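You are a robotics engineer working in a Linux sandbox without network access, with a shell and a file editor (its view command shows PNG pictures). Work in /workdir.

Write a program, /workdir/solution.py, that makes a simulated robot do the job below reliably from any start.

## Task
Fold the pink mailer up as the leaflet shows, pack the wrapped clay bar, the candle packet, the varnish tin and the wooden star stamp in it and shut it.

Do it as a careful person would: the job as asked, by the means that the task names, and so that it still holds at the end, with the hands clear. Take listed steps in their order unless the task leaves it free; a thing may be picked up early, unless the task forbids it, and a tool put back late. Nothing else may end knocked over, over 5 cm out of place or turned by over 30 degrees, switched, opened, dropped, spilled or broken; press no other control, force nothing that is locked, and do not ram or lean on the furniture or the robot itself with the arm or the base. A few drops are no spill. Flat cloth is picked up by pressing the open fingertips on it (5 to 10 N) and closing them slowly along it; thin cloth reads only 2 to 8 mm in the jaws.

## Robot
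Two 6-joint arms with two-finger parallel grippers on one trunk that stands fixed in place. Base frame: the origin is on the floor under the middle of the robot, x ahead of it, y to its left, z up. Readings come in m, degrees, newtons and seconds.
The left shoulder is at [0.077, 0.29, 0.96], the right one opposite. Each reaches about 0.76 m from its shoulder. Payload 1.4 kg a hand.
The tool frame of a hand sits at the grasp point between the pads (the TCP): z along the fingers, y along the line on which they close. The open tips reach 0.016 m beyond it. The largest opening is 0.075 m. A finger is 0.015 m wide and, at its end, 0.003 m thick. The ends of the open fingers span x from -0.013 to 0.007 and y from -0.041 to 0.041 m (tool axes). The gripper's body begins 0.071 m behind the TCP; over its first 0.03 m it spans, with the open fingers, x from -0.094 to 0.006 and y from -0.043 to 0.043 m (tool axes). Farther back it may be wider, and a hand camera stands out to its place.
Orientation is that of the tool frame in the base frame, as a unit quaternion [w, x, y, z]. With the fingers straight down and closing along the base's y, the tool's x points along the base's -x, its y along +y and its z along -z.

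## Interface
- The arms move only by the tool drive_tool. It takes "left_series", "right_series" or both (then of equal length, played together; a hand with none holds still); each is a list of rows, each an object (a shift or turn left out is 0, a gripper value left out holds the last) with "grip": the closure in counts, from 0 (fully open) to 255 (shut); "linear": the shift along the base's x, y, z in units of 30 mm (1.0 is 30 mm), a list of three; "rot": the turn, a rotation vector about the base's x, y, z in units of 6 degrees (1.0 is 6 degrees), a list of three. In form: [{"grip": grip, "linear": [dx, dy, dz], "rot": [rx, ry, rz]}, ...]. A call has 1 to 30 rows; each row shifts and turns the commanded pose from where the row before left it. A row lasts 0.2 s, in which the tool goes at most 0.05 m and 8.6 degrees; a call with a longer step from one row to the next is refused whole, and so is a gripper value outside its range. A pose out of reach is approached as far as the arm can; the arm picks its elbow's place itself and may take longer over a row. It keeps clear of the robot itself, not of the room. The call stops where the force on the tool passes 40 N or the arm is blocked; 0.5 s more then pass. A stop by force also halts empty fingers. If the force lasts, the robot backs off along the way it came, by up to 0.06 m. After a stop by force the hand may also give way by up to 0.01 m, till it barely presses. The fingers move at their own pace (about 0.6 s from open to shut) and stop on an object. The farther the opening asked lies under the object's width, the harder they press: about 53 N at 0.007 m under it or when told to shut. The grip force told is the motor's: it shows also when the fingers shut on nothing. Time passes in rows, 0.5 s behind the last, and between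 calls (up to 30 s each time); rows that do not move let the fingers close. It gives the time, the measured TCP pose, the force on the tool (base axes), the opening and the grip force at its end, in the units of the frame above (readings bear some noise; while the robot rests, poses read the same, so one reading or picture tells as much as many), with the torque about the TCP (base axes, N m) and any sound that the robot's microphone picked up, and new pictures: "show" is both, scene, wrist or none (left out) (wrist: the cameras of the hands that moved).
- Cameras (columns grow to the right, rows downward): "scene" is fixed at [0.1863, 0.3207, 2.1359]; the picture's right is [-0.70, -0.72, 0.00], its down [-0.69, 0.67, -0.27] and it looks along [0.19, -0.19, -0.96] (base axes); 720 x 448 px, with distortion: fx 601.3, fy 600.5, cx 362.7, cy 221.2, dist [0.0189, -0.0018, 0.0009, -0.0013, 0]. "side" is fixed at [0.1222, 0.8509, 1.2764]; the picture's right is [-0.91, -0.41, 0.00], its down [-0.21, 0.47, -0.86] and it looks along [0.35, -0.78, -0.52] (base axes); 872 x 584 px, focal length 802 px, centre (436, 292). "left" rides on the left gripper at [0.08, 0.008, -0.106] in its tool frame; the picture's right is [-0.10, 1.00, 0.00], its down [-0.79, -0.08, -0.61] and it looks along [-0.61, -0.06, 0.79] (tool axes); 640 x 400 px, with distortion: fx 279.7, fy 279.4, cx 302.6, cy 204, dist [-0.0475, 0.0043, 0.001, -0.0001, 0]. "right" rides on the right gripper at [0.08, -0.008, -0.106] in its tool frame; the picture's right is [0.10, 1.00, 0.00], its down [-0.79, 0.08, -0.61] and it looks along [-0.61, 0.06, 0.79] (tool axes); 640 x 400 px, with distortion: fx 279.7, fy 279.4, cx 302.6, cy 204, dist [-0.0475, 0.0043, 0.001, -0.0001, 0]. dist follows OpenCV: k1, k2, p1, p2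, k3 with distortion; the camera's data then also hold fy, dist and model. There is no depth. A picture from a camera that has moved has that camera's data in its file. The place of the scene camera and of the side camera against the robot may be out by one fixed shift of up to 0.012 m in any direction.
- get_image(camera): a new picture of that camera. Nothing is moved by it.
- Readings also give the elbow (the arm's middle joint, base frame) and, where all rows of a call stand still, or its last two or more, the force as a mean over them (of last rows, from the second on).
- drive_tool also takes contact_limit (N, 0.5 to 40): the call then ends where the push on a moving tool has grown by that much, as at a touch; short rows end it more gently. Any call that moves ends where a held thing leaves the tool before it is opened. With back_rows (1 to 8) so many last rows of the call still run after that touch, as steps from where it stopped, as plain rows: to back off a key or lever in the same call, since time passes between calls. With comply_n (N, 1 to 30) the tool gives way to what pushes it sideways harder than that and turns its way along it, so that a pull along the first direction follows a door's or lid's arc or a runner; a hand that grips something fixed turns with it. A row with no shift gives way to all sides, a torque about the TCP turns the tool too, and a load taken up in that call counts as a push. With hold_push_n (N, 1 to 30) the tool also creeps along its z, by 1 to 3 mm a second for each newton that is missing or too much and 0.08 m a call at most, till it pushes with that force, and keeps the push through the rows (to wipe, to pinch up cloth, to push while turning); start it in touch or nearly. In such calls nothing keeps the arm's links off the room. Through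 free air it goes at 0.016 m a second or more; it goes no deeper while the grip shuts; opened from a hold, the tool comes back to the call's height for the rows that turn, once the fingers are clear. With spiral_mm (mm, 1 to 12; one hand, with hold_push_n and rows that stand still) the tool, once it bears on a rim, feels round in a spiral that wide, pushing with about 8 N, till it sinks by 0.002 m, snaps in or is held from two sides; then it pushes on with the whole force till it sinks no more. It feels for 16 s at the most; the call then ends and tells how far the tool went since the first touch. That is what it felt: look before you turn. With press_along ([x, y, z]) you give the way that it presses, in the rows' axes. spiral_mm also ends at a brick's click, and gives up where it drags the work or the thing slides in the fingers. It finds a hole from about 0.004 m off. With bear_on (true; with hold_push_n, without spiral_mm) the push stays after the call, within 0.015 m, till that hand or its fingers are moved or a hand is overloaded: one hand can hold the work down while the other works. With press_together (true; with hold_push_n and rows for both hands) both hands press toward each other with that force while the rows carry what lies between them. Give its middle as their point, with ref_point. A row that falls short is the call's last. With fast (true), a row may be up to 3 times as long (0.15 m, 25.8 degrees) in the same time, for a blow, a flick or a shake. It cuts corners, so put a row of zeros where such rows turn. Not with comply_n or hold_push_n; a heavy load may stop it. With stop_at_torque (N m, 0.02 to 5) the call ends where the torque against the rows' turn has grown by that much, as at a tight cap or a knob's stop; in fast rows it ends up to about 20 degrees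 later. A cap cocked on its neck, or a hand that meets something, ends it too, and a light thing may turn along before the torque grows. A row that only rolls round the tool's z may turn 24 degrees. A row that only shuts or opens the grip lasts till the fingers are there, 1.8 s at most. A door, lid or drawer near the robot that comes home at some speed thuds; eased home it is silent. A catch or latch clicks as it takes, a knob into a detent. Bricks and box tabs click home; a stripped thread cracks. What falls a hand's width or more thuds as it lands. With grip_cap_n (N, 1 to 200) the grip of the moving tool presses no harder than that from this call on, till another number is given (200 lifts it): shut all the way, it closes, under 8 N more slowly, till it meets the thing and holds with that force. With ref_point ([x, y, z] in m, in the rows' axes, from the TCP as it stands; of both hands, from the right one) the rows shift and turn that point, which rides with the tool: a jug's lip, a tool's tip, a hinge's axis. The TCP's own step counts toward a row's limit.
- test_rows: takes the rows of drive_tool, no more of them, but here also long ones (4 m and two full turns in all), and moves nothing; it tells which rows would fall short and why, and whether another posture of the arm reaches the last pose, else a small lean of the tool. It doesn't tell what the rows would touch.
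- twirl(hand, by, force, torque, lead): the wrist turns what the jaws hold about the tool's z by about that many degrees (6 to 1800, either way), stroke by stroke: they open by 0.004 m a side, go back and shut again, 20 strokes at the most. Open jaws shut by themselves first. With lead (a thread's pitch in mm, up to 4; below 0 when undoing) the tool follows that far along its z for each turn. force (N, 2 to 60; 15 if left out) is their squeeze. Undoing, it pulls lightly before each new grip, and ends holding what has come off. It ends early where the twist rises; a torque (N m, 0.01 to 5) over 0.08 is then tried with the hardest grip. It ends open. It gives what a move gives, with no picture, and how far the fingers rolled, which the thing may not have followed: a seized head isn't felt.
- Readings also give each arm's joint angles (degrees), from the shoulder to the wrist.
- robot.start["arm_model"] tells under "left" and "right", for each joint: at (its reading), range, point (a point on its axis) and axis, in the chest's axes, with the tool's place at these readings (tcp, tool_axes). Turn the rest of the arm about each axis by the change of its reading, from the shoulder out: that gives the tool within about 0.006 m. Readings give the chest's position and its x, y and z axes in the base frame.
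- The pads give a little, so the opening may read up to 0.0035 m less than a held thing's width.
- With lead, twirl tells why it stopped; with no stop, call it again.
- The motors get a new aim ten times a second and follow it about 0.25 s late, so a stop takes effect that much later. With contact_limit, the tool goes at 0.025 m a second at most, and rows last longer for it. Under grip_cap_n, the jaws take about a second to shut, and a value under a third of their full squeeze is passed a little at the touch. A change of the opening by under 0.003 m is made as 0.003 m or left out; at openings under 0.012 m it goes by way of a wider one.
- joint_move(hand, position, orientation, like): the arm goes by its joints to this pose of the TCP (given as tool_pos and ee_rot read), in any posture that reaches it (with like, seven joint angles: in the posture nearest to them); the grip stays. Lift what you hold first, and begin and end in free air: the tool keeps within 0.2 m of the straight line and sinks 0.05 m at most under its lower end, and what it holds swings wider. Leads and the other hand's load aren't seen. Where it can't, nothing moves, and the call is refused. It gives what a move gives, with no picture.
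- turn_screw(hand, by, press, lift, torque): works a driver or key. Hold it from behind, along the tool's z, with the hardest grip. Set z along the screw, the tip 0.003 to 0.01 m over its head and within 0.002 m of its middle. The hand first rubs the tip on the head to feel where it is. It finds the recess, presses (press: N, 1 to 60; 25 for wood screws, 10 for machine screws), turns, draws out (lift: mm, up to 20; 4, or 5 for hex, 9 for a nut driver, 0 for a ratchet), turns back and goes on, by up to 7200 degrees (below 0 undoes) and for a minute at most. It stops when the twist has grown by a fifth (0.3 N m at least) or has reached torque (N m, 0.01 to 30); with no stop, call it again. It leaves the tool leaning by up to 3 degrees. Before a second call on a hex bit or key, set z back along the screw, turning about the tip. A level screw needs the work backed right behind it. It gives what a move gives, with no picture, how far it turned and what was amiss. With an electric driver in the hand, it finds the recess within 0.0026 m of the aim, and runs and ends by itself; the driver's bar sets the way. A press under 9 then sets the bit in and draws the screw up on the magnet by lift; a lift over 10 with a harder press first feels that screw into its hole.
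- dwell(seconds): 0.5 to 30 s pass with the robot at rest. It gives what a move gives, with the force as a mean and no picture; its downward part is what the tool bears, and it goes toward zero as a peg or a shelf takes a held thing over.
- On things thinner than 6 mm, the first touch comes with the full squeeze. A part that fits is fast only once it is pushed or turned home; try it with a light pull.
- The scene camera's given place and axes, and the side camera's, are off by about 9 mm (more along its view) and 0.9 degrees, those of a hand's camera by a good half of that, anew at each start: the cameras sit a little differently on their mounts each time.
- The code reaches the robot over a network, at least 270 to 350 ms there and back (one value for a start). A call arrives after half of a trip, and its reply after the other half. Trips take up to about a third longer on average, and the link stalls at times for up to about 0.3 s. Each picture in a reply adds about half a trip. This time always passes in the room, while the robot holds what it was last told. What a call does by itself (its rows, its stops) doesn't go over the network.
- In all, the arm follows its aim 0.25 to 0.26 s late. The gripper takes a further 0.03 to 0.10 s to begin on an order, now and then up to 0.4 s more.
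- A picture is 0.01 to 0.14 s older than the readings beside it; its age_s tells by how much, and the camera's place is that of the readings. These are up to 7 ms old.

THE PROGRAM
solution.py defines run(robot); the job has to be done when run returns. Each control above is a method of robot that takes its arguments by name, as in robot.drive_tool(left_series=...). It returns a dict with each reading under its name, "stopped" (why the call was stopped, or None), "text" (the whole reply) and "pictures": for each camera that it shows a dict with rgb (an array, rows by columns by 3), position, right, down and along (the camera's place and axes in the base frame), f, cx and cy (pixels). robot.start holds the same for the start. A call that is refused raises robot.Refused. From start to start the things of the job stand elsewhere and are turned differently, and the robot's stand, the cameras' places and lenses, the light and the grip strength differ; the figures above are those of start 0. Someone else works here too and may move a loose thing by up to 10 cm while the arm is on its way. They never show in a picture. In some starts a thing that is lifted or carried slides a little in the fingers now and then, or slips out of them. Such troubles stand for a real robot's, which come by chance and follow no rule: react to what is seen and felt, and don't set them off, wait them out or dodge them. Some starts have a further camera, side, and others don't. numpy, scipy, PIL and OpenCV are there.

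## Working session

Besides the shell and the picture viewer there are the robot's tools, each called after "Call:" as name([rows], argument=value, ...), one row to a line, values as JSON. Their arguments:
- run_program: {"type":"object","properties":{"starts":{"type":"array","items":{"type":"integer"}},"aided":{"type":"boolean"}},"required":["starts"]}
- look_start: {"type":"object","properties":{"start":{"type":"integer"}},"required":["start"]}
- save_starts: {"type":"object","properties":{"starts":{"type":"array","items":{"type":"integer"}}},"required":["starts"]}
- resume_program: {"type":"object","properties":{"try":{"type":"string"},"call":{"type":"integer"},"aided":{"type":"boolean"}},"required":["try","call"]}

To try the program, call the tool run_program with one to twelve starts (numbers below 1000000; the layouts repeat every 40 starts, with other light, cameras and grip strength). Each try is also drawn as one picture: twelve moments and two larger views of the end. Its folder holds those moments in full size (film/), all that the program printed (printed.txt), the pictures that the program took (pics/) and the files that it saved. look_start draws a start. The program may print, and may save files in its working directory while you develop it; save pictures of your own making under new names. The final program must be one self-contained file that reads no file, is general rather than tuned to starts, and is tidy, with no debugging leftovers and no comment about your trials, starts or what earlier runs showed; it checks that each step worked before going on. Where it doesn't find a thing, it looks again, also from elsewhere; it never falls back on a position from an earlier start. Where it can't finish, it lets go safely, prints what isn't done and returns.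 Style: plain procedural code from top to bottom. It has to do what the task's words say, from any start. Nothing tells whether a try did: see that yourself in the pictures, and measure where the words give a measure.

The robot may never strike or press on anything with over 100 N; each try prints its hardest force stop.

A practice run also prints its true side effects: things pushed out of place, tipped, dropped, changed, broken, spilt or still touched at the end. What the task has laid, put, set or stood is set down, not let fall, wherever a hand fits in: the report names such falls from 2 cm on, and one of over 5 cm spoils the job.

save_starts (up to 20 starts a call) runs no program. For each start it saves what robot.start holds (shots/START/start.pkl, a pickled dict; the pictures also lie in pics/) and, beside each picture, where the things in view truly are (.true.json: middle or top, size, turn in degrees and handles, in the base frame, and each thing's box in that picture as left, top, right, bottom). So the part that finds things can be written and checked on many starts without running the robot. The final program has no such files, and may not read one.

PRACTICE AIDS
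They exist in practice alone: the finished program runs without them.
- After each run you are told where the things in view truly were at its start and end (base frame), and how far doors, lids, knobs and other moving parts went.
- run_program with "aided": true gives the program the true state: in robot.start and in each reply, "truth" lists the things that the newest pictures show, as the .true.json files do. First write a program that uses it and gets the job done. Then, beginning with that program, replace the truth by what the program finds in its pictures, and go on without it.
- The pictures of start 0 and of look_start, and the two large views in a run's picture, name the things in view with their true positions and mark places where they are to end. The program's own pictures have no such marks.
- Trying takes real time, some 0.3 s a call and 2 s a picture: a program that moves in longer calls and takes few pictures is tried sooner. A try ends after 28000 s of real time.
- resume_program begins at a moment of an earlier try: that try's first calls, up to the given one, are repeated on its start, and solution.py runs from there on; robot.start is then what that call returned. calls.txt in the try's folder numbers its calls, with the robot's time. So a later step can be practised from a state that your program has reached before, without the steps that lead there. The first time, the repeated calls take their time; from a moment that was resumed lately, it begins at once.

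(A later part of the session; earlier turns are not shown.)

View /workdir/tmp/a.png

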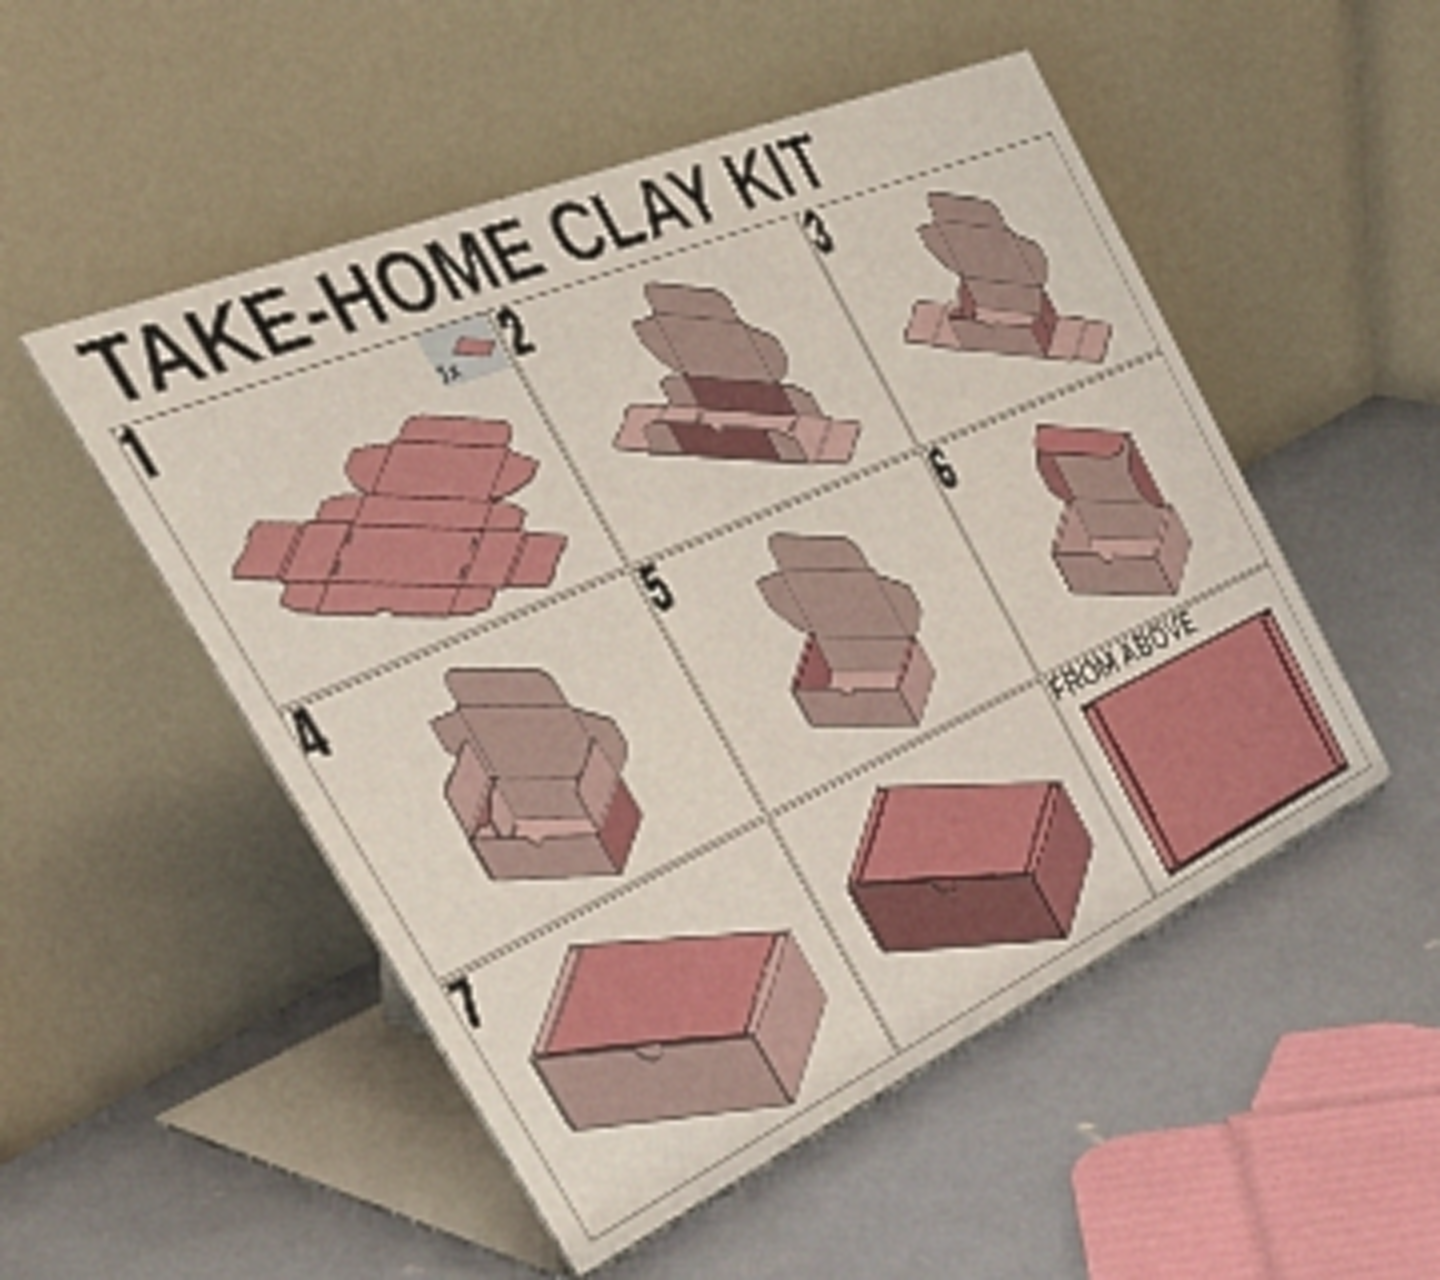

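View /workdir/tmp/b.png

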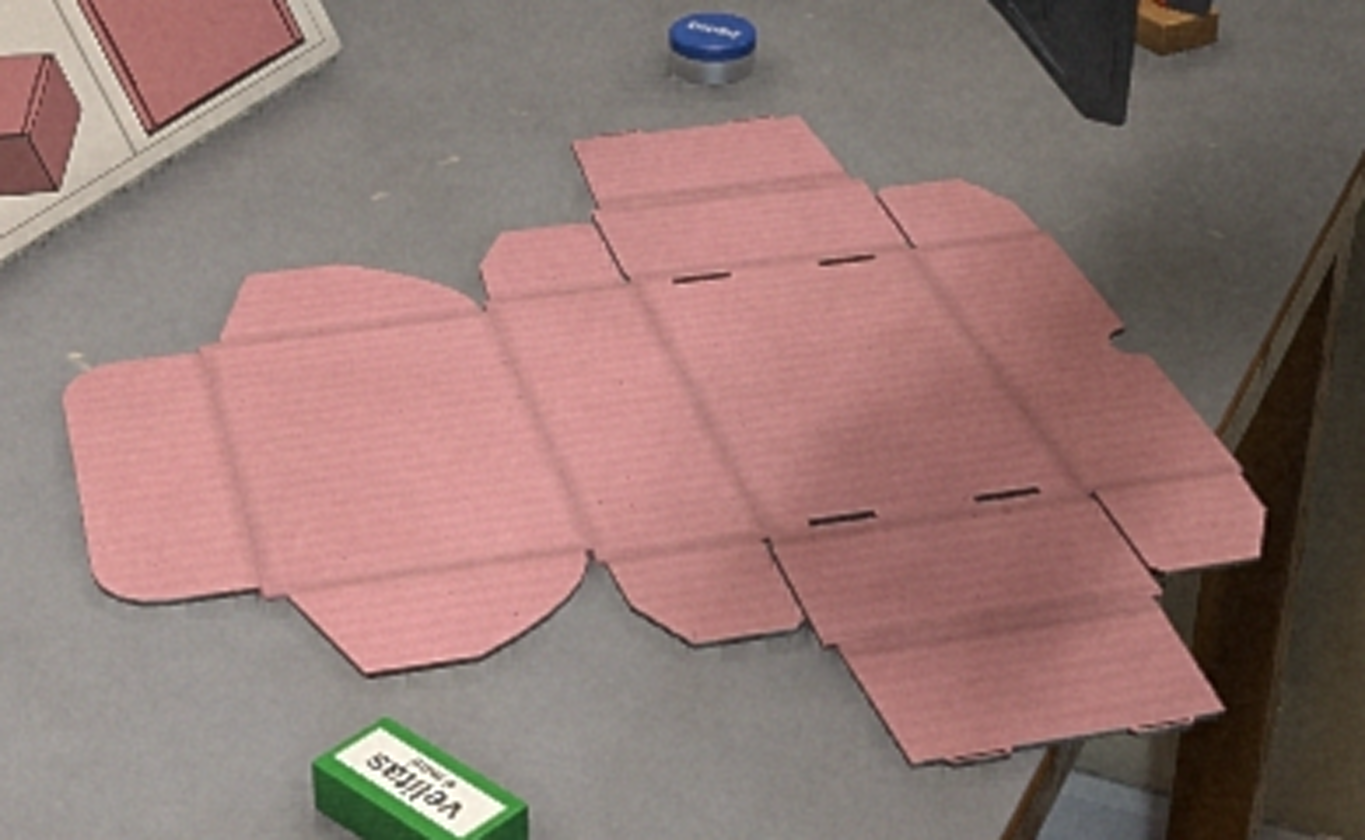

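```bash
cd /workdir; python3 - <<'E'
import cv2, numpy as np
for k in range(2):
    ims=[]
    for s in range(k*20,k*20+20):
        im=cv2.imread(f'shots/{s}/pics/000_scene.png')
        im=cv2.resize(im,(480,300),interpolation=cv2.INTER_AREA)
        cv2.putText(im,str(s),(5,25),0,0.9,(0,255,255),2)
        ims.append(im)
    cv2.imwrite(f'tmp/m{k}.png',np.vstack([np.hstack(ims[i*4:i*4+4]) for i in range(5)]))
E
python3 - <<'E'
import json,glob,pickle
T={}
for s in range(40):
    for f in glob.glob(f'/workdir/shots/{s}/pics/*.true.json'):
        for t in json.load(open(f))['things']: T[t['name']]=t
print(list(T))
for s in range(0,40,3):
    st=pickle.load(open(f'/workdir/shots/{s}/start.pkl','rb'))
    p=st['pictures']
    print(s,p['scene']['position'],p['scene']['f'],p['scene']['rgb'].shape,p['side']['position'],p['side']['rgb'].shape,p['left']['f'],st['left_tool_pos'],st['right_tool_pos'])
E
```

```text
['pink mailer', 'wrapped clay bar', 'pink mailer inside', 'candle packet', 'varnish tin', 'wooden star stamp', 'pink mailer left wall top', 'pink mailer left inner wall', 'pink mailer left outer wall', 'pink mailer left front ear', 'pink mailer left back ear', 'pink mailer front wall', 'pink mailer back wall', 'pink mailer left lid wing', 'pink mailer right front ear', 'pink mailer lid', 'pink mailer right inner wall', 'pink mailer right wall top', 'pink mailer right outer wall', 'pink mailer right back ear', 'pink mailer right lid wing', 'pink mailer tuck flap', 'roller hand crank', 'roller side plate', 'cheek rest']
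0 [0.1863 0.3207 2.1359] 601.3 (448, 720, 3) [0.1222 0.8509 1.2764] (584, 872, 3) 279.7 [0.3068, 0.1243, 0.9527] [0.2574, -0.0893, 0.9985]
3 [ 0.1774 -0.0355  1.8048] 308.9 (448, 720, 3) [0.5195 0.866  1.1831] (584, 872, 3) 279.7 [0.2779, 0.4337, 0.9704] [0.2979, -0.1497, 0.9742]
6 [0.2198 0.14   1.7096] 525.9 (448, 720, 3) [0.0956 0.7602 1.0888] (584, 872, 3) 279.7 [0.313, 0.1185, 0.9835] [0.3511, -0.1815, 0.9517]
9 [0.1324 0.105  1.7749] 598.2 (448, 720, 3) [-0.084   1.1833  1.257 ] (584, 872, 3) 279.7 [0.2655, 0.4555, 1.0007] [0.3419, -0.189, 0.952]
12 [ 0.291  -0.029   1.8821] 519.8 (448, 720, 3) [0.8551 0.8257 1.2552] (584, 872, 3) 279.7 [0.3768, 0.443, 0.9525] [0.2131, -0.5129, 0.9953]
15 [ 0.577  -0.1406  1.7701] 412.4 (448, 720, 3) [ 0.0881 -0.3578  2.108 ] (584, 872, 3) 279.7 [0.2689, -0.0431, 0.9548] [0.2481, -0.304, 0.9919]
18 [ 0.1222 -0.3598  2.0388] 593.1 (448, 720, 3) [-0.0093  0.6205  1.0776] (584, 872, 3) 279.7 [0.2653, 0.0554, 0.9539] [0.321, -0.2288, 1.0037]
21 [0.3615 0.1035 2.1747] 601.3 (448, 720, 3) [0.2402 0.8259 1.2397] (584, 872, 3) 279.7 [0.3424, 0.197, 0.9517] [0.3194, -0.0959, 0.974]
24 [ 0.0991 -0.2808  1.7379] 456.9 (448, 720, 3) [0.666  0.6739 1.0853] (584, 872, 3) 279.7 [0.2726, 0.0203, 0.9737] [0.3322, -0.2108, 0.9508]
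27 [ 0.2372 -0.3989  1.7632] 363.0 (448, 720, 3) [0.1709 0.7276 1.0406] (584, 872, 3) 279.7 [0.2725, -0.0069, 0.9528] [0.194, -0.5209, 0.9723]
30 [0.7063 0.6562 1.8315] 601.3 (448, 720, 3) [0.1163 0.6758 1.1637] (584, 872, 3) 279.7 [0.326, 0.0803, 0.9517] [0.326, -0.2224, 0.9513]
33 [-0.0258 -0.3264  2.114 ] 601.3 (448, 720, 3) [0.2625 0.7207 1.1279] (584, 872, 3) 279.7 [0.2738, -0.0026, 0.9846] [0.2956, -0.2595, 0.9507]
36 [ 0.2342 -0.3073  1.7336] 450.6 (448, 720, 3) [0.3717 0.7375 1.2201] (584, 872, 3) 279.7 [0.3104, 0.1182, 0.951] [0.2578, -0.4737, 1.017]
39 [ 0.2932 -0.2473  1.8121] 470.4 (448, 720, 3) [0.5025 0.7999 1.2253] (584, 872, 3) 279.7 [0.3001, 0.396, 0.9494] [0.2872, -0.2697, 0.95]
```

View /workdir/tmp/m0.png

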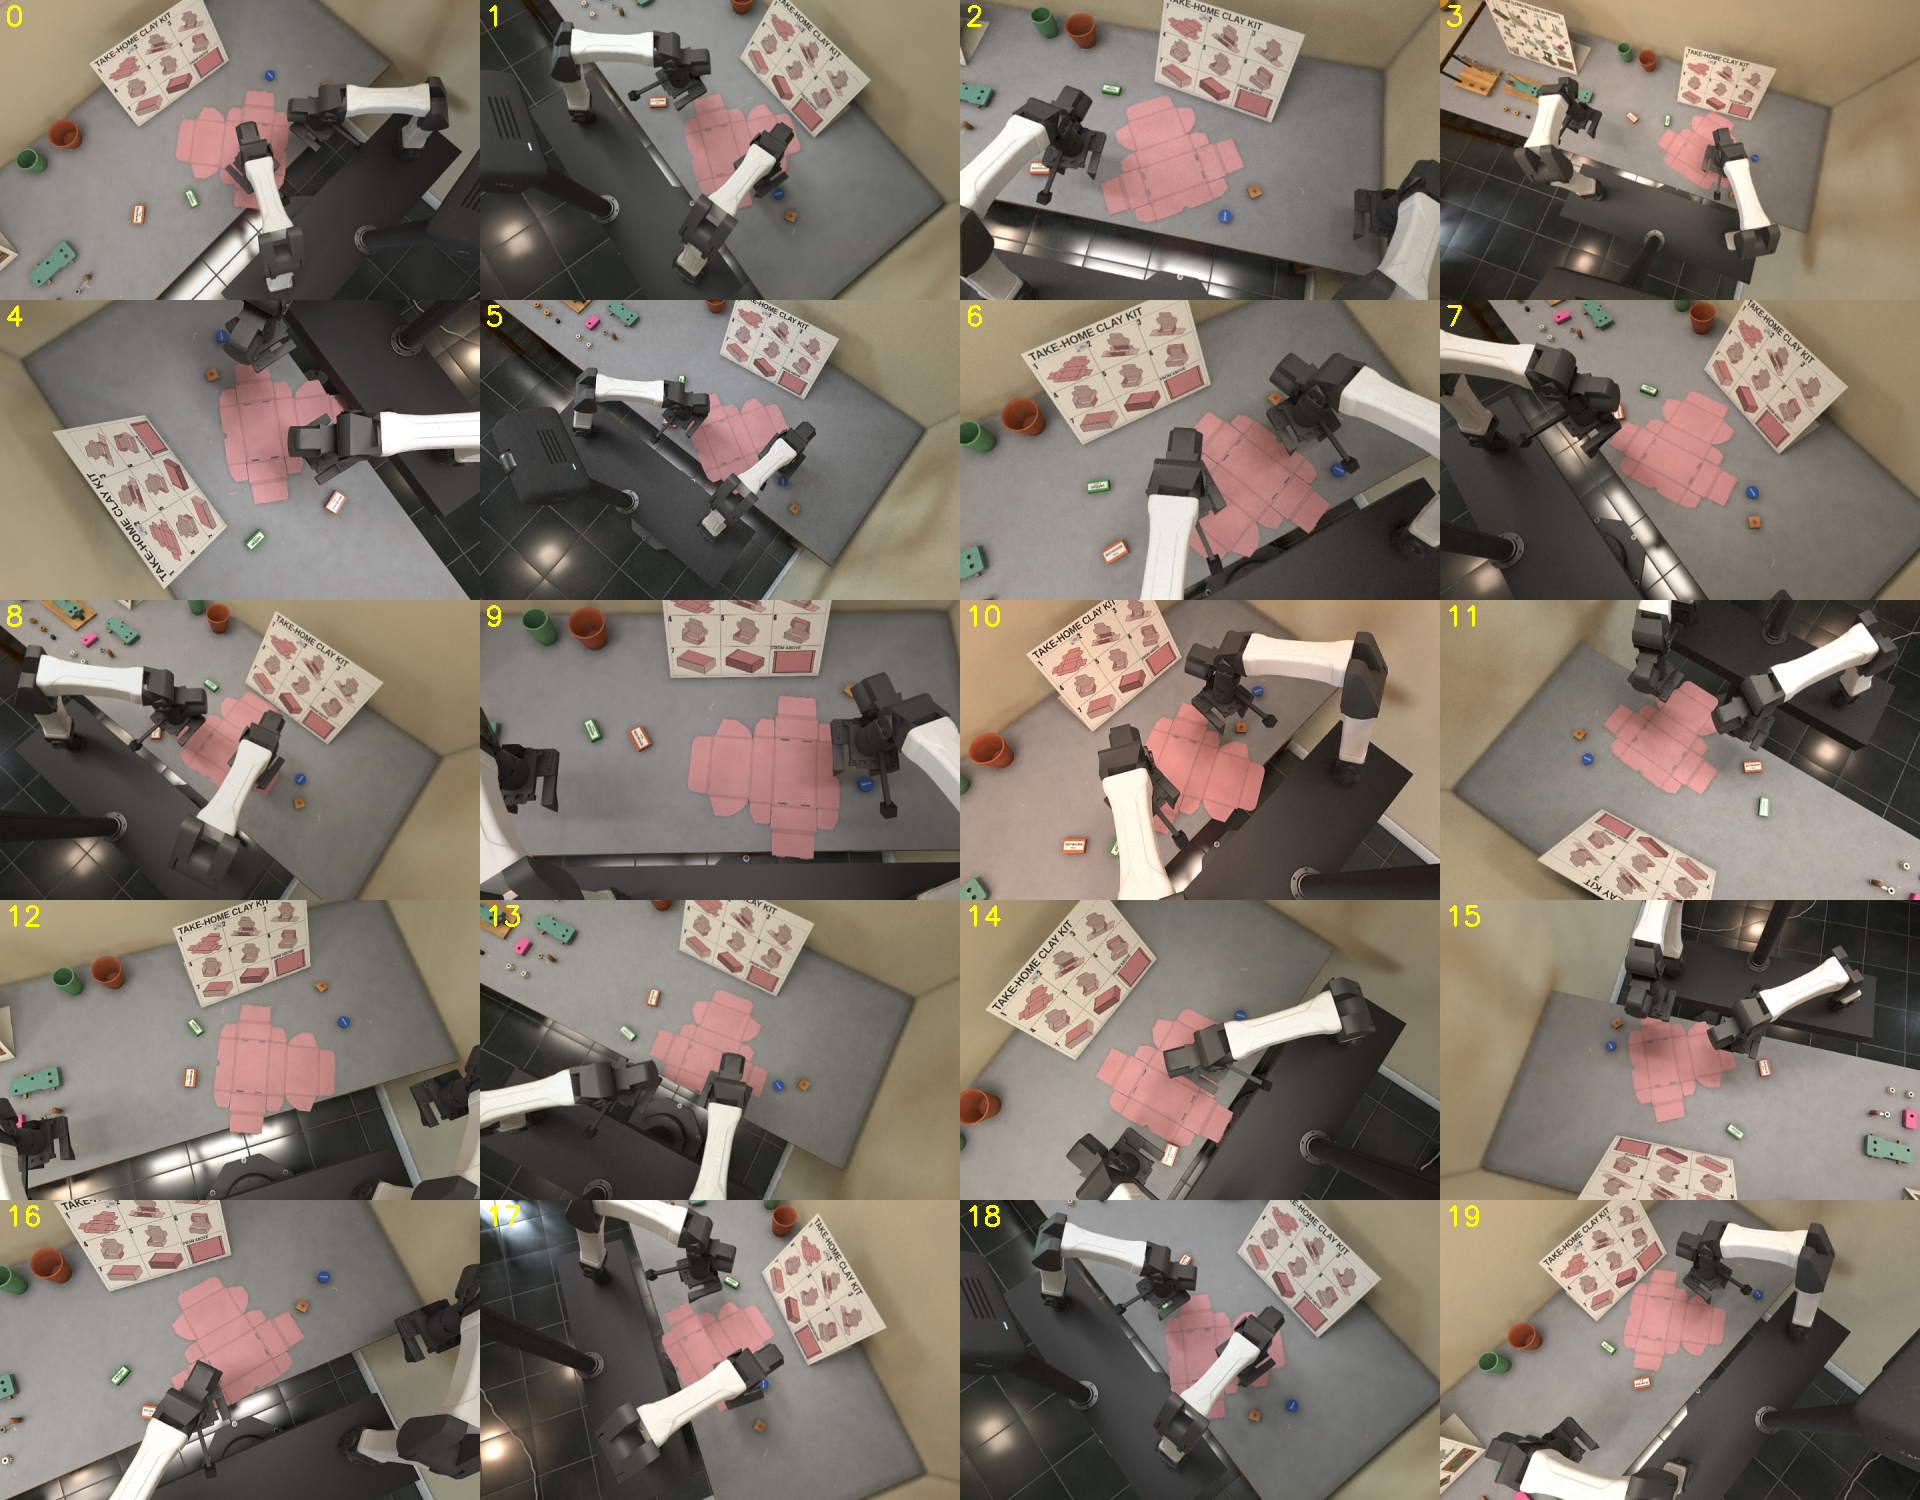

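```bash
cd /workdir; python3 - <<'E'
import json,glob,pickle,numpy as np,collections
A=collections.defaultdict(list)
for s in range(40):
    T={}
    for f in glob.glob(f'/workdir/shots/{s}/pics/*.true.json'):
        for t in json.load(open(f))['things']: T[t['name']]=t
    m=T['pink mailer']; c=np.array(m['centre'])
    # refine yaw
    p=np.array(T['pink mailer lid']['centre'])-c if 'pink mailer lid' in T else None
    if p is None: continue
    a=np.arctan2(p[1],p[0])-np.pi/2
    R=np.array([[np.cos(a),-np.sin(a),0],[np.sin(a),np.cos(a),0],[0,0,1]])
    for n,t in T.items():
        if 'pivot' in t and n.startswith('pink'):
            A[n].append(np.r_[(np.array(t['centre'])-c)@R,(np.array(t['pivot'])-c)@R,np.array(t['axis'])@R/1000,(np.array(t['handles'][0])-c)@R if 'handles' in t else [0,0,0],np.array(t['shut_open'])/1000,t['now']/1000])
        if n=='pink mailer inside': A[n].append((np.array(t['top'])-c)@R)
np.set_printoptions(precision=1,suppress=True,linewidth=200)
for n,v in A.items(): print(n[12:].ljust(18),len(v),np.mean(v,0)*1000)
import cv2
im=cv2.imread('shots/0/pics/000_side.png')
cv2.imwrite('tmp/a.png',cv2.resize(im[0:240,430:760],None,fx=4,fy=4,interpolation=cv2.INTER_CUBIC))
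ims=[]
for s in [1,3,6,9,12,18,21,24,27]:
    im=cv2.imread(f'shots/{s}/pics/000_side.png')
    ims.append(cv2.resize(im,(654,438),interpolation=cv2.INTER_AREA))
cv2.imwrite(f'tmp/b.png',np.vstack([np.hstack(ims[i*3:i*3+3]) for i in range(3)]))
E
```

```text
inside             23 [0.  4.1 2. ]
left wall top      16 [-155.9    0.1    0.  -152.2    0.     0.     0.     1.     0.     0.     0.     0.    90.     0.     0. ]
left inner wall    12 [-188.1    0.     0.  -159.1    0.1    0.     0.     1.     0.  -209.4    0.1    0.    90.     0.     0. ]
left outer wall    16 [-123.     0.     0.   -93.3   -0.     0.     0.     1.     0.     0.     0.     0.    90.     0.     0. ]
left front ear     11 [-115.   -84.6    0.   -89.9  -86.8    0.     0.     1.     0.  -134.7  -80.6    0.    90.     0.     0. ]
left back ear      17 [-114.7   84.7    0.   -89.8   86.8    0.     0.     1.     0.  -134.4   80.9    0.    90.     0.     0. ]
front wall         13 [ -0.1 -85.8   0.    0.1 -56.5   0.   -1.    0.    0.    0.    0.    0.   90.    0.    0. ]
back wall          22 [ 0.1 86.3  0.   0.1 56.5  0.   1.  -0.   0.   0.   0.   0.  90.   0.   0. ]
left lid wing      17 [-103.4  171.2    0.   -82.   168.7    0.     0.     1.     0.  -123.9  183.     0.    90.     0.     0. ]
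right front ear    10 [114.9 -84.5   0.   90.  -86.7   0.   -0.   -1.    0.  134.4 -80.7   0.   90.    0.    0. ]
lid                23 [  0.  170.5   0.    0.1 115.5   0.    1.   -0.    0.    0.    0.    0.   90.    0.    0. ]
tuck flap          15 [  0.1 251.3   0.    0.2 225.    0.    1.   -0.    0.    0.1 269.2   0.   90.    0.    0. ]
right lid wing     13 [103.8 171.5   0.   82.2 168.9   0.    0.   -1.    0.  124.  183.1   0.   90.    0.    0. ]
right back ear     11 [115.1  84.7   0.   90.   86.8   0.    0.   -1.    0.  134.7  80.7   0.   90.    0.    0. ]
right outer wall   7 [123.    0.1   0.   93.4   0.3   0.   -0.   -1.    0.    0.    0.    0.   90.    0.    0. ]
right wall top     8 [156.    0.2   0.  152.5   0.    0.   -0.   -1.    0.    0.    0.    0.   90.    0.    0. ]
right inner wall   9 [188.2  -0.    0.  159.2  -0.2   0.   -0.   -1.    0.  209.5   0.1   0.   90.    0.    0. ]
```

View /workdir/tmp/b.png

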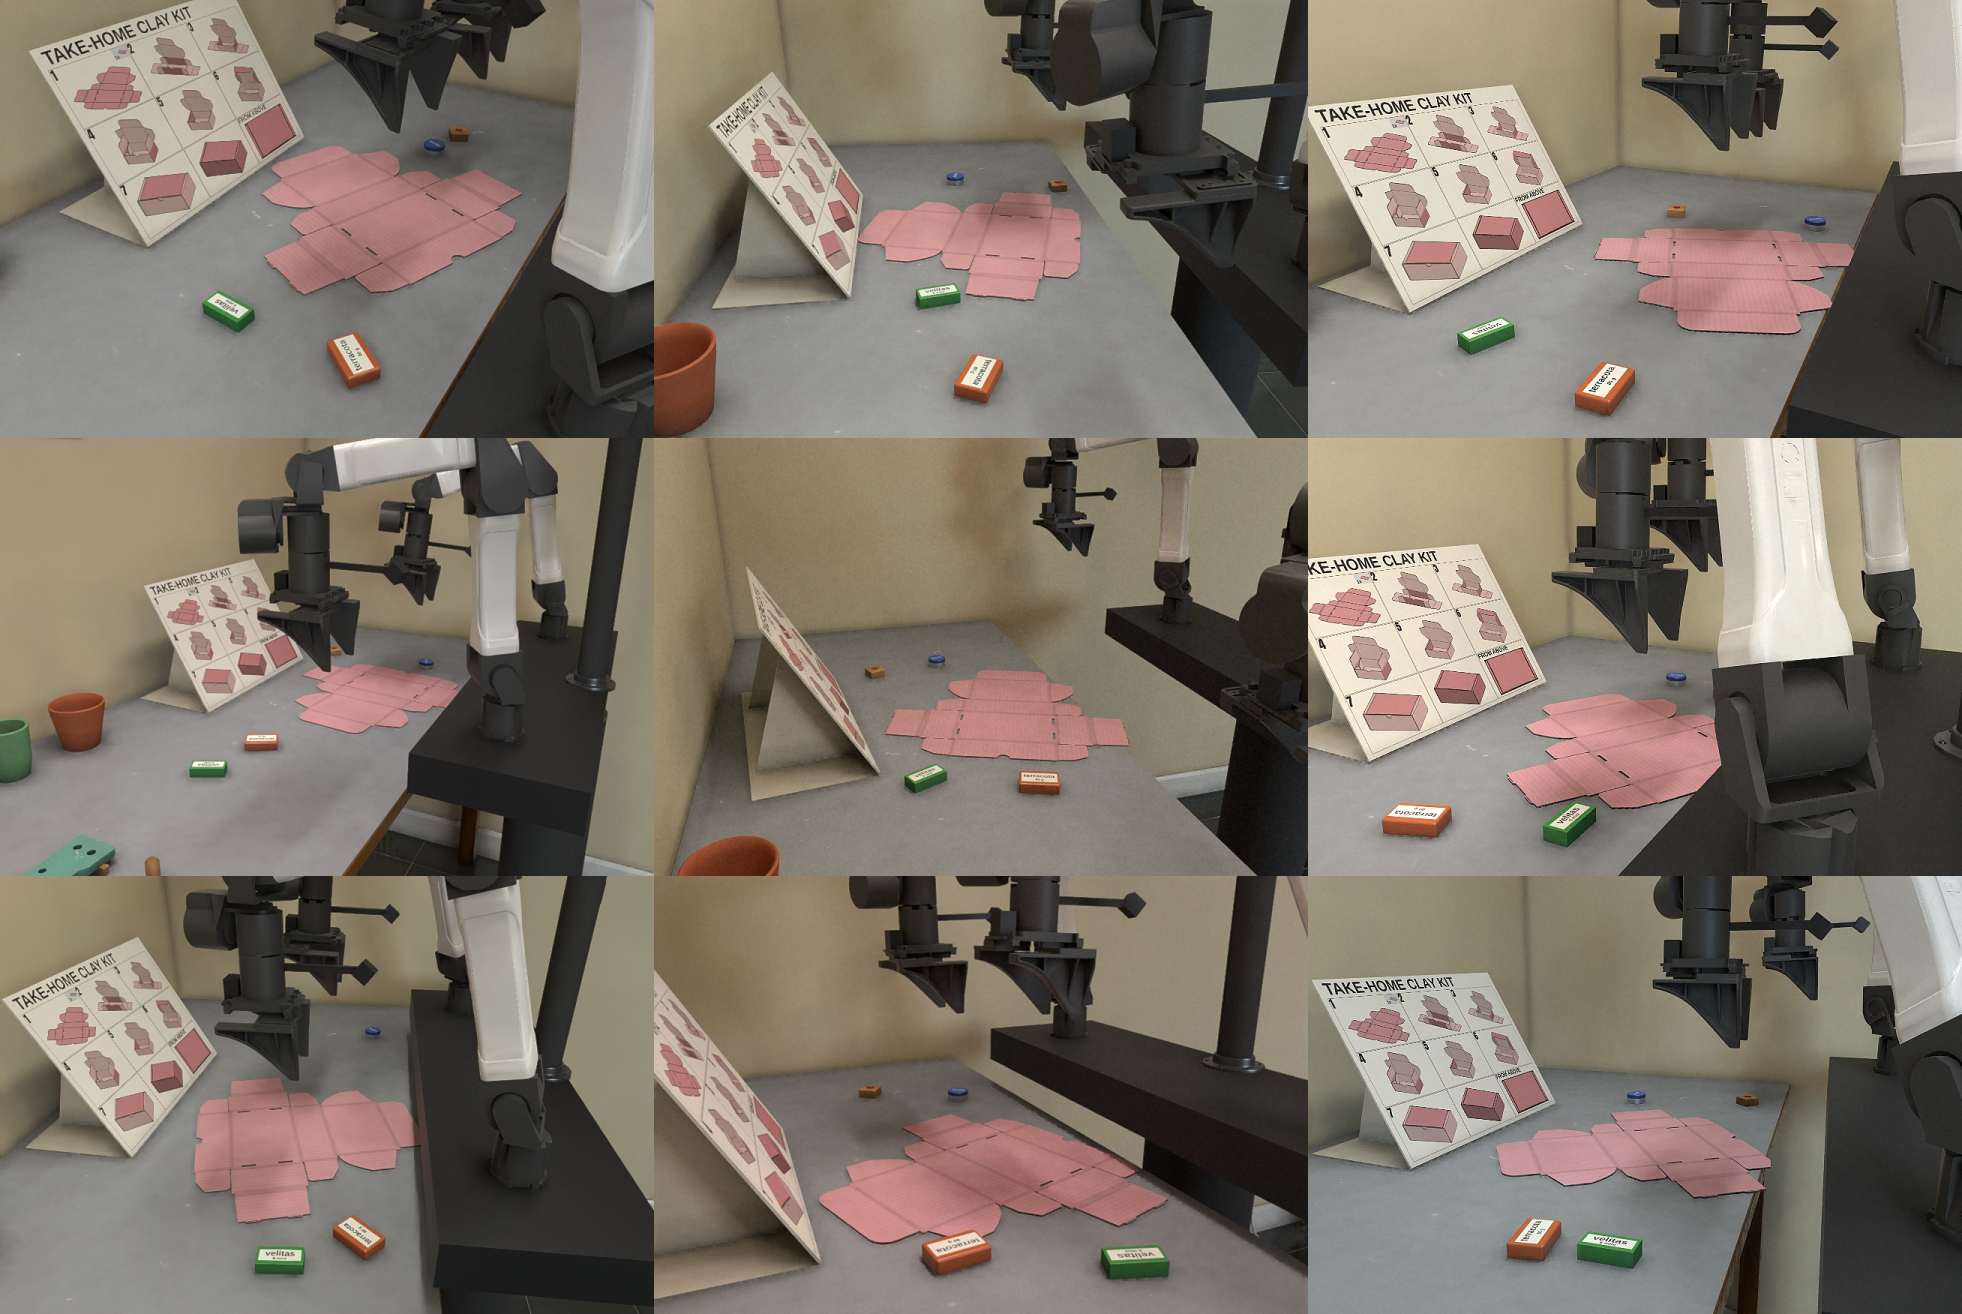

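```bash
cd /workdir; pip list 2>/dev/null | head -40; which gcc g++ cc; cat > solution.py <<'E'
import os, time, numpy as np
def run(robot):
    print(os.getcwd(), os.listdir('.'), os.path.exists('/workdir/tmp'))
    t=time.time()
    def show(r,tag):
        print(tag, round(time.time()-t,1), r['clock'], r['stopped'], r['left_tool_pos'], r['left_ee_rot'], r['left_ft_force'], r['left_joint angles'])
    show(robot.start,'start')
    print(list(robot.start))
    r=robot.drive_tool(left_series=[{'linear':[1,1,0]}]*4); show(r,'a')
    print(r['text'])
    print(list(r))
    print(r.get('truth'))
    for i in range(4):
        r=robot.drive_tool(left_series=[{'linear':[0,0,0]}]*2); show(r,'still')
    for i in range(6):
        r=robot.drive_tool(left_series=[{'linear':[0,0,-0.1]}]); show(r,'dz-3')
    for i in range(6):
        r=robot.drive_tool(left_series=[{'linear':[0,0,0.1]}]); show(r,'dz+3')
    for i in range(6):
        r=robot.drive_tool(left_series=[{'linear':[0.1,0,0]}]); show(r,'dx+3')
    for i in range(6):
        r=robot.drive_tool(left_series=[{'linear':[-0.1,0,0]}]); show(r,'dx-3')
    r=robot.drive_tool(left_series=[{'linear':[-1,1,-0.5]}]*4,show='both'); show(r,'b')
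    print(list(r['pictures']))
    r=robot.get_image(camera='side'); show(r,'img') if 'clock' in r else print(r)
    print(list(r))
    r=robot.test_rows(left_series=[{'linear':[30,0,0]}]); print(r)
E
```

```text
which: no gcc in (/usr/local/sbin:/usr/local/bin:/usr/sbin:/usr/bin:/sbin:/bin)
which: no g++ in (/usr/local/sbin:/usr/local/bin:/usr/sbin:/usr/bin:/sbin:/bin)
which: no cc in (/usr/local/sbin:/usr/local/bin:/usr/sbin:/usr/bin:/sbin:/bin)
```

Call:
run_program(starts=[0], aided=true)

```text
start 0: the program ran to its end; ended at 35 s after 32 calls; force stops 0; side effects: none; picture: runs/003_start0/film.png
truly, at the start (base frame, m): pink mailer middle [0.428, 0.015, 0.741], turned -51.0 degrees; wrapped clay bar middle [0.538, 0.466, 0.749], turned -46.0 degrees; pink mailer inside top [0.432, 0.018, 0.743], turned -51.0 degrees; candle packet middle [0.451, 0.301, 0.749], turned -18.0 degrees; varnish tin middle [0.582, -0.219, 0.749], turned -3.0 degrees; wooden star stamp middle [0.405, -0.34, 0.749], turned -125.0 degrees; pink mailer left wall top middle [0.33, 0.136, 0.741], turned to 0.0 degrees (shut 90.0, open 0.0); pink mailer left inner wall middle [0.309, 0.161, 0.741], turned to 0.0 degrees (shut 90.0, open 0.0); pink mailer left outer wall middle [0.351, 0.111, 0.741], turned to -0.0 degrees (shut 90.0, open 0.0); pink mailer left front ear middle [0.29, 0.051, 0.741], turned to -0.0 degrees (shut 90.0, open 0.0); pink mailer left back ear middle [0.421, 0.158, 0.741], turned to 0.0 degrees (shut 90.0, open 0.0); pink mailer front wall middle [0.362, -0.039, 0.741], turned to 0.0 degrees (shut 90.0, open 0.0); pink mailer back wall middle [0.495, 0.07, 0.741], turned to -0.0 degrees (shut 90.0, open 0.0); pink mailer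 left lid wing middle [0.495, 0.204, 0.741], turned to 0.0 degrees (shut 90.0, open 0.0); pink mailer right front ear middle [0.436, -0.127, 0.741], turned to -0.0 degrees (shut 90.0, open 0.0); pink mailer lid middle [0.56, 0.123, 0.741], turned to -0.0 degrees (shut 90.0, open 0.0)
truly, at the end (base frame, m): pink mailer middle [0.428, 0.015, 0.741], turned -51.0 degrees; wrapped clay bar middle [0.538, 0.466, 0.749], turned -46.0 degrees; pink mailer inside top [0.432, 0.018, 0.743], turned -51.0 degrees; candle packet middle [0.451, 0.301, 0.749], turned -18.0 degrees; varnish tin middle [0.582, -0.219, 0.749], turned -3.0 degrees; wooden star stamp middle [0.405, -0.34, 0.749], turned -125.0 degrees; pink mailer left inner wall middle [0.309, 0.161, 0.741], turned to 0.0 degrees (shut 90.0, open 0.0); pink mailer left wall top middle [0.33, 0.136, 0.741], turned to 0.0 degrees (shut 90.0, open 0.0); pink mailer front wall middle [0.362, -0.039, 0.741], turned to 0.0 degrees (shut 90.0, open 0.0); pink mailer left back ear middle [0.421, 0.158, 0.741], turned to 0.0 degrees (shut 90.0, open 0.0); pink mailer left lid wing middle [0.495, 0.204, 0.741], turned to 0.0 degrees (shut 90.0, open 0.0); pink mailer left front ear middle [0.29, 0.051, 0.741], turned to -0.0 degrees (shut 90.0, open 0.0); pink mailer left outer wall middle [0.351, 0.111, 0.741], turned to -0.0 degrees (shut 90.0, open 0.0); pink mailer right front ear middle [0.436, -0.127, 0.741], turned to -0.0 degrees (shut 90.0, open 0.0); pink mailer right outer wall middle [0.506, -0.08, 0.741], turned to -0.0 degrees (shut 90.0, open 0.0); pink mailer right wall top middle [0.527, -0.105, 0.741], turned to 0.0 degrees (shut 90.0, open 0.0)
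truly, parts that move: pink mailer left wall top turns from 90 (shut) to 0 (open) degrees: 0 at the start, 0 to 0 on the way, 0 at the end; pink mailer left inner wall turns from 90 (shut) to 0 (open) degrees: 0 at the start, 0 to 0 on the way, 0 at the end; pink mailer left outer wall turns from 90 (shut) to 0 (open) degrees: -0 at the start, -0 to -0 on the way, -0 at the end; pink mailer left front ear turns from 90 (shut) to 0 (open) degrees: -0 at the start, -0 to -0 on the way, -0 at the end; pink mailer left back ear turns from 90 (shut) to 0 (open) degrees: 0 at the start, 0 to 0 on the way, 0 at the end; pink mailer front wall turns from 90 (shut) to 0 (open) degrees: 0 at the start, 0 to 0 on the way, 0 at the end; pink mailer back wall turns from 90 (shut) to 0 (open) degrees: -0 at the start, -0 to -0 on the way, -0 at the end; pink mailer left lid wing turns from 90 (shut) to 0 (open) degrees: 0 at the start, 0 to 0 on the way, 0 at the end
, 'centre': [0.451, 0.301, 0.749], 'size': [0.06, 0.03, 0.018], 'yaw': -18.0, 'tilt': 0, 'foot_top_z': [0.74, 0.758]}, {'name': 'varnish tin', 'centre': [0.582, -0.219, 0.749], 'size': [0.039, 0.039, 0.019], 'yaw': -3.0, 'tilt': 0, 'foot_top_z': [0.74, 0.759]}, {'name': 'wooden star stamp', 'centre': [0.405, -0.34, 0.749], 'size': [0.034, 0.034, 0.018], 'yaw': -125.0, 'tilt': 0, 'foot_top_z': [0.74, 0.758]}, {'name': 'pink mailer left inner wall', 'centre': [0.309, 0.161, 0.741], 'handles': [[0.296, 0.178, 0.741]], 'moves': 'turns', 'axis': [0.77, 0.63, 0.0], 'pivot': [0.328, 0.139, 0.741], 'now': 0.0, 'shut_open': [90.0, 0.0]}, {'name': 'pink mailer left wall top', 'centre': [0.33, 0.136, 0.741], 'moves': 'turns', 'axis': [0.77, 0.63, 0.0], 'pivot': [0.332, 0.133, 0.741], 'now': 0.0, 'shut_open': [90.0, 0.0]}, {'name':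 'pink mailer front wall', 'centre': [0.362, -0.039, 0.741], 'moves': 'turns', 'axis': [-0.63, 0.77, 0.0], 'pivot': [0.385, -0.02, 0.741], 'now': 0.0, 'shut_open': [90.0, 0.0]}, {'name': 'pink mailer left back ear', 'centre': [0.421, 0.158, 0.741], 'handles': [[0.406, 0.171, 0.741]], 'moves': 'turns', 'axis': [0.77, 0.63, 0.0], 'pivot': [0.439, 0.14, 0.741], 'now': 0.0, 'shut_open': [90.0, 0.0]}, {'name': 'pink mailer left lid wing', 'centre': [0.495, 0.204, 0.741], 'handles': [[0.492, 0.227, 0.741]], 'moves': 'turns', 'axis': [0.77, 0.63, 0.0], 'pivot': [0.507, 0.186, 0.741], 'now': 0.0, 'shut_open': [90.0, 0.0]}, {'name': 'pink mailer left front ear', 'centre': [0.29, 0.051, 0.741], 'handles': [[0.281, 0.068, 0.741]], 'moves': 'turns', 'axis': [0.77, 0.63, 0.0], 'pivot': [0.304, 0.03, 0.741], 'now': -0.0, 'shut_open': [90.0, 0.0]}, {'name': 'pink mailer left outer wall', 'centre': [0.351, 0.111, 0.741], 'moves': 'turns', 'axis': [0.77, 0.63, 0.0], 'pivot': [0.369, 0.088, 0.741], 'now': -0.0, 'shut_open': [90.0, 0.0]}, {'name': 'pink mailer right front ear', 'centre': [0.436, -0.127, 0.741], 'handles': [[0.451, -0.14, 0.741]], 'moves': 'turns', 'axis': [-0.77, -0.63, 0.0], 'pivot': [0.418, -0.109, 0.741], 'now': -0.0, 'shut_open': [90.0, 0.0]}, {'name': 'pink mailer right outer wall', 'centre': [0.506, -0.08, 0.741], 'moves': 'turns', 'axis': [-0.77, -0.63, 0.0], 'pivot': [0.487, -0.057, 0.741], 'now': -0.0, 'shut_open': [90.0, 0.0]}, {'name': 'pink mailer right wall top', 'centre': [0.527, -0.105, 0.741], 'moves': 'turns', 'axis': [-0.77, -0.63, 0.0], 'pivot': [0.525, -0.103, 0.741], 'now': 0.0, 'shut_open': [90.0, 0.0]}], 'pictures': {}}
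```

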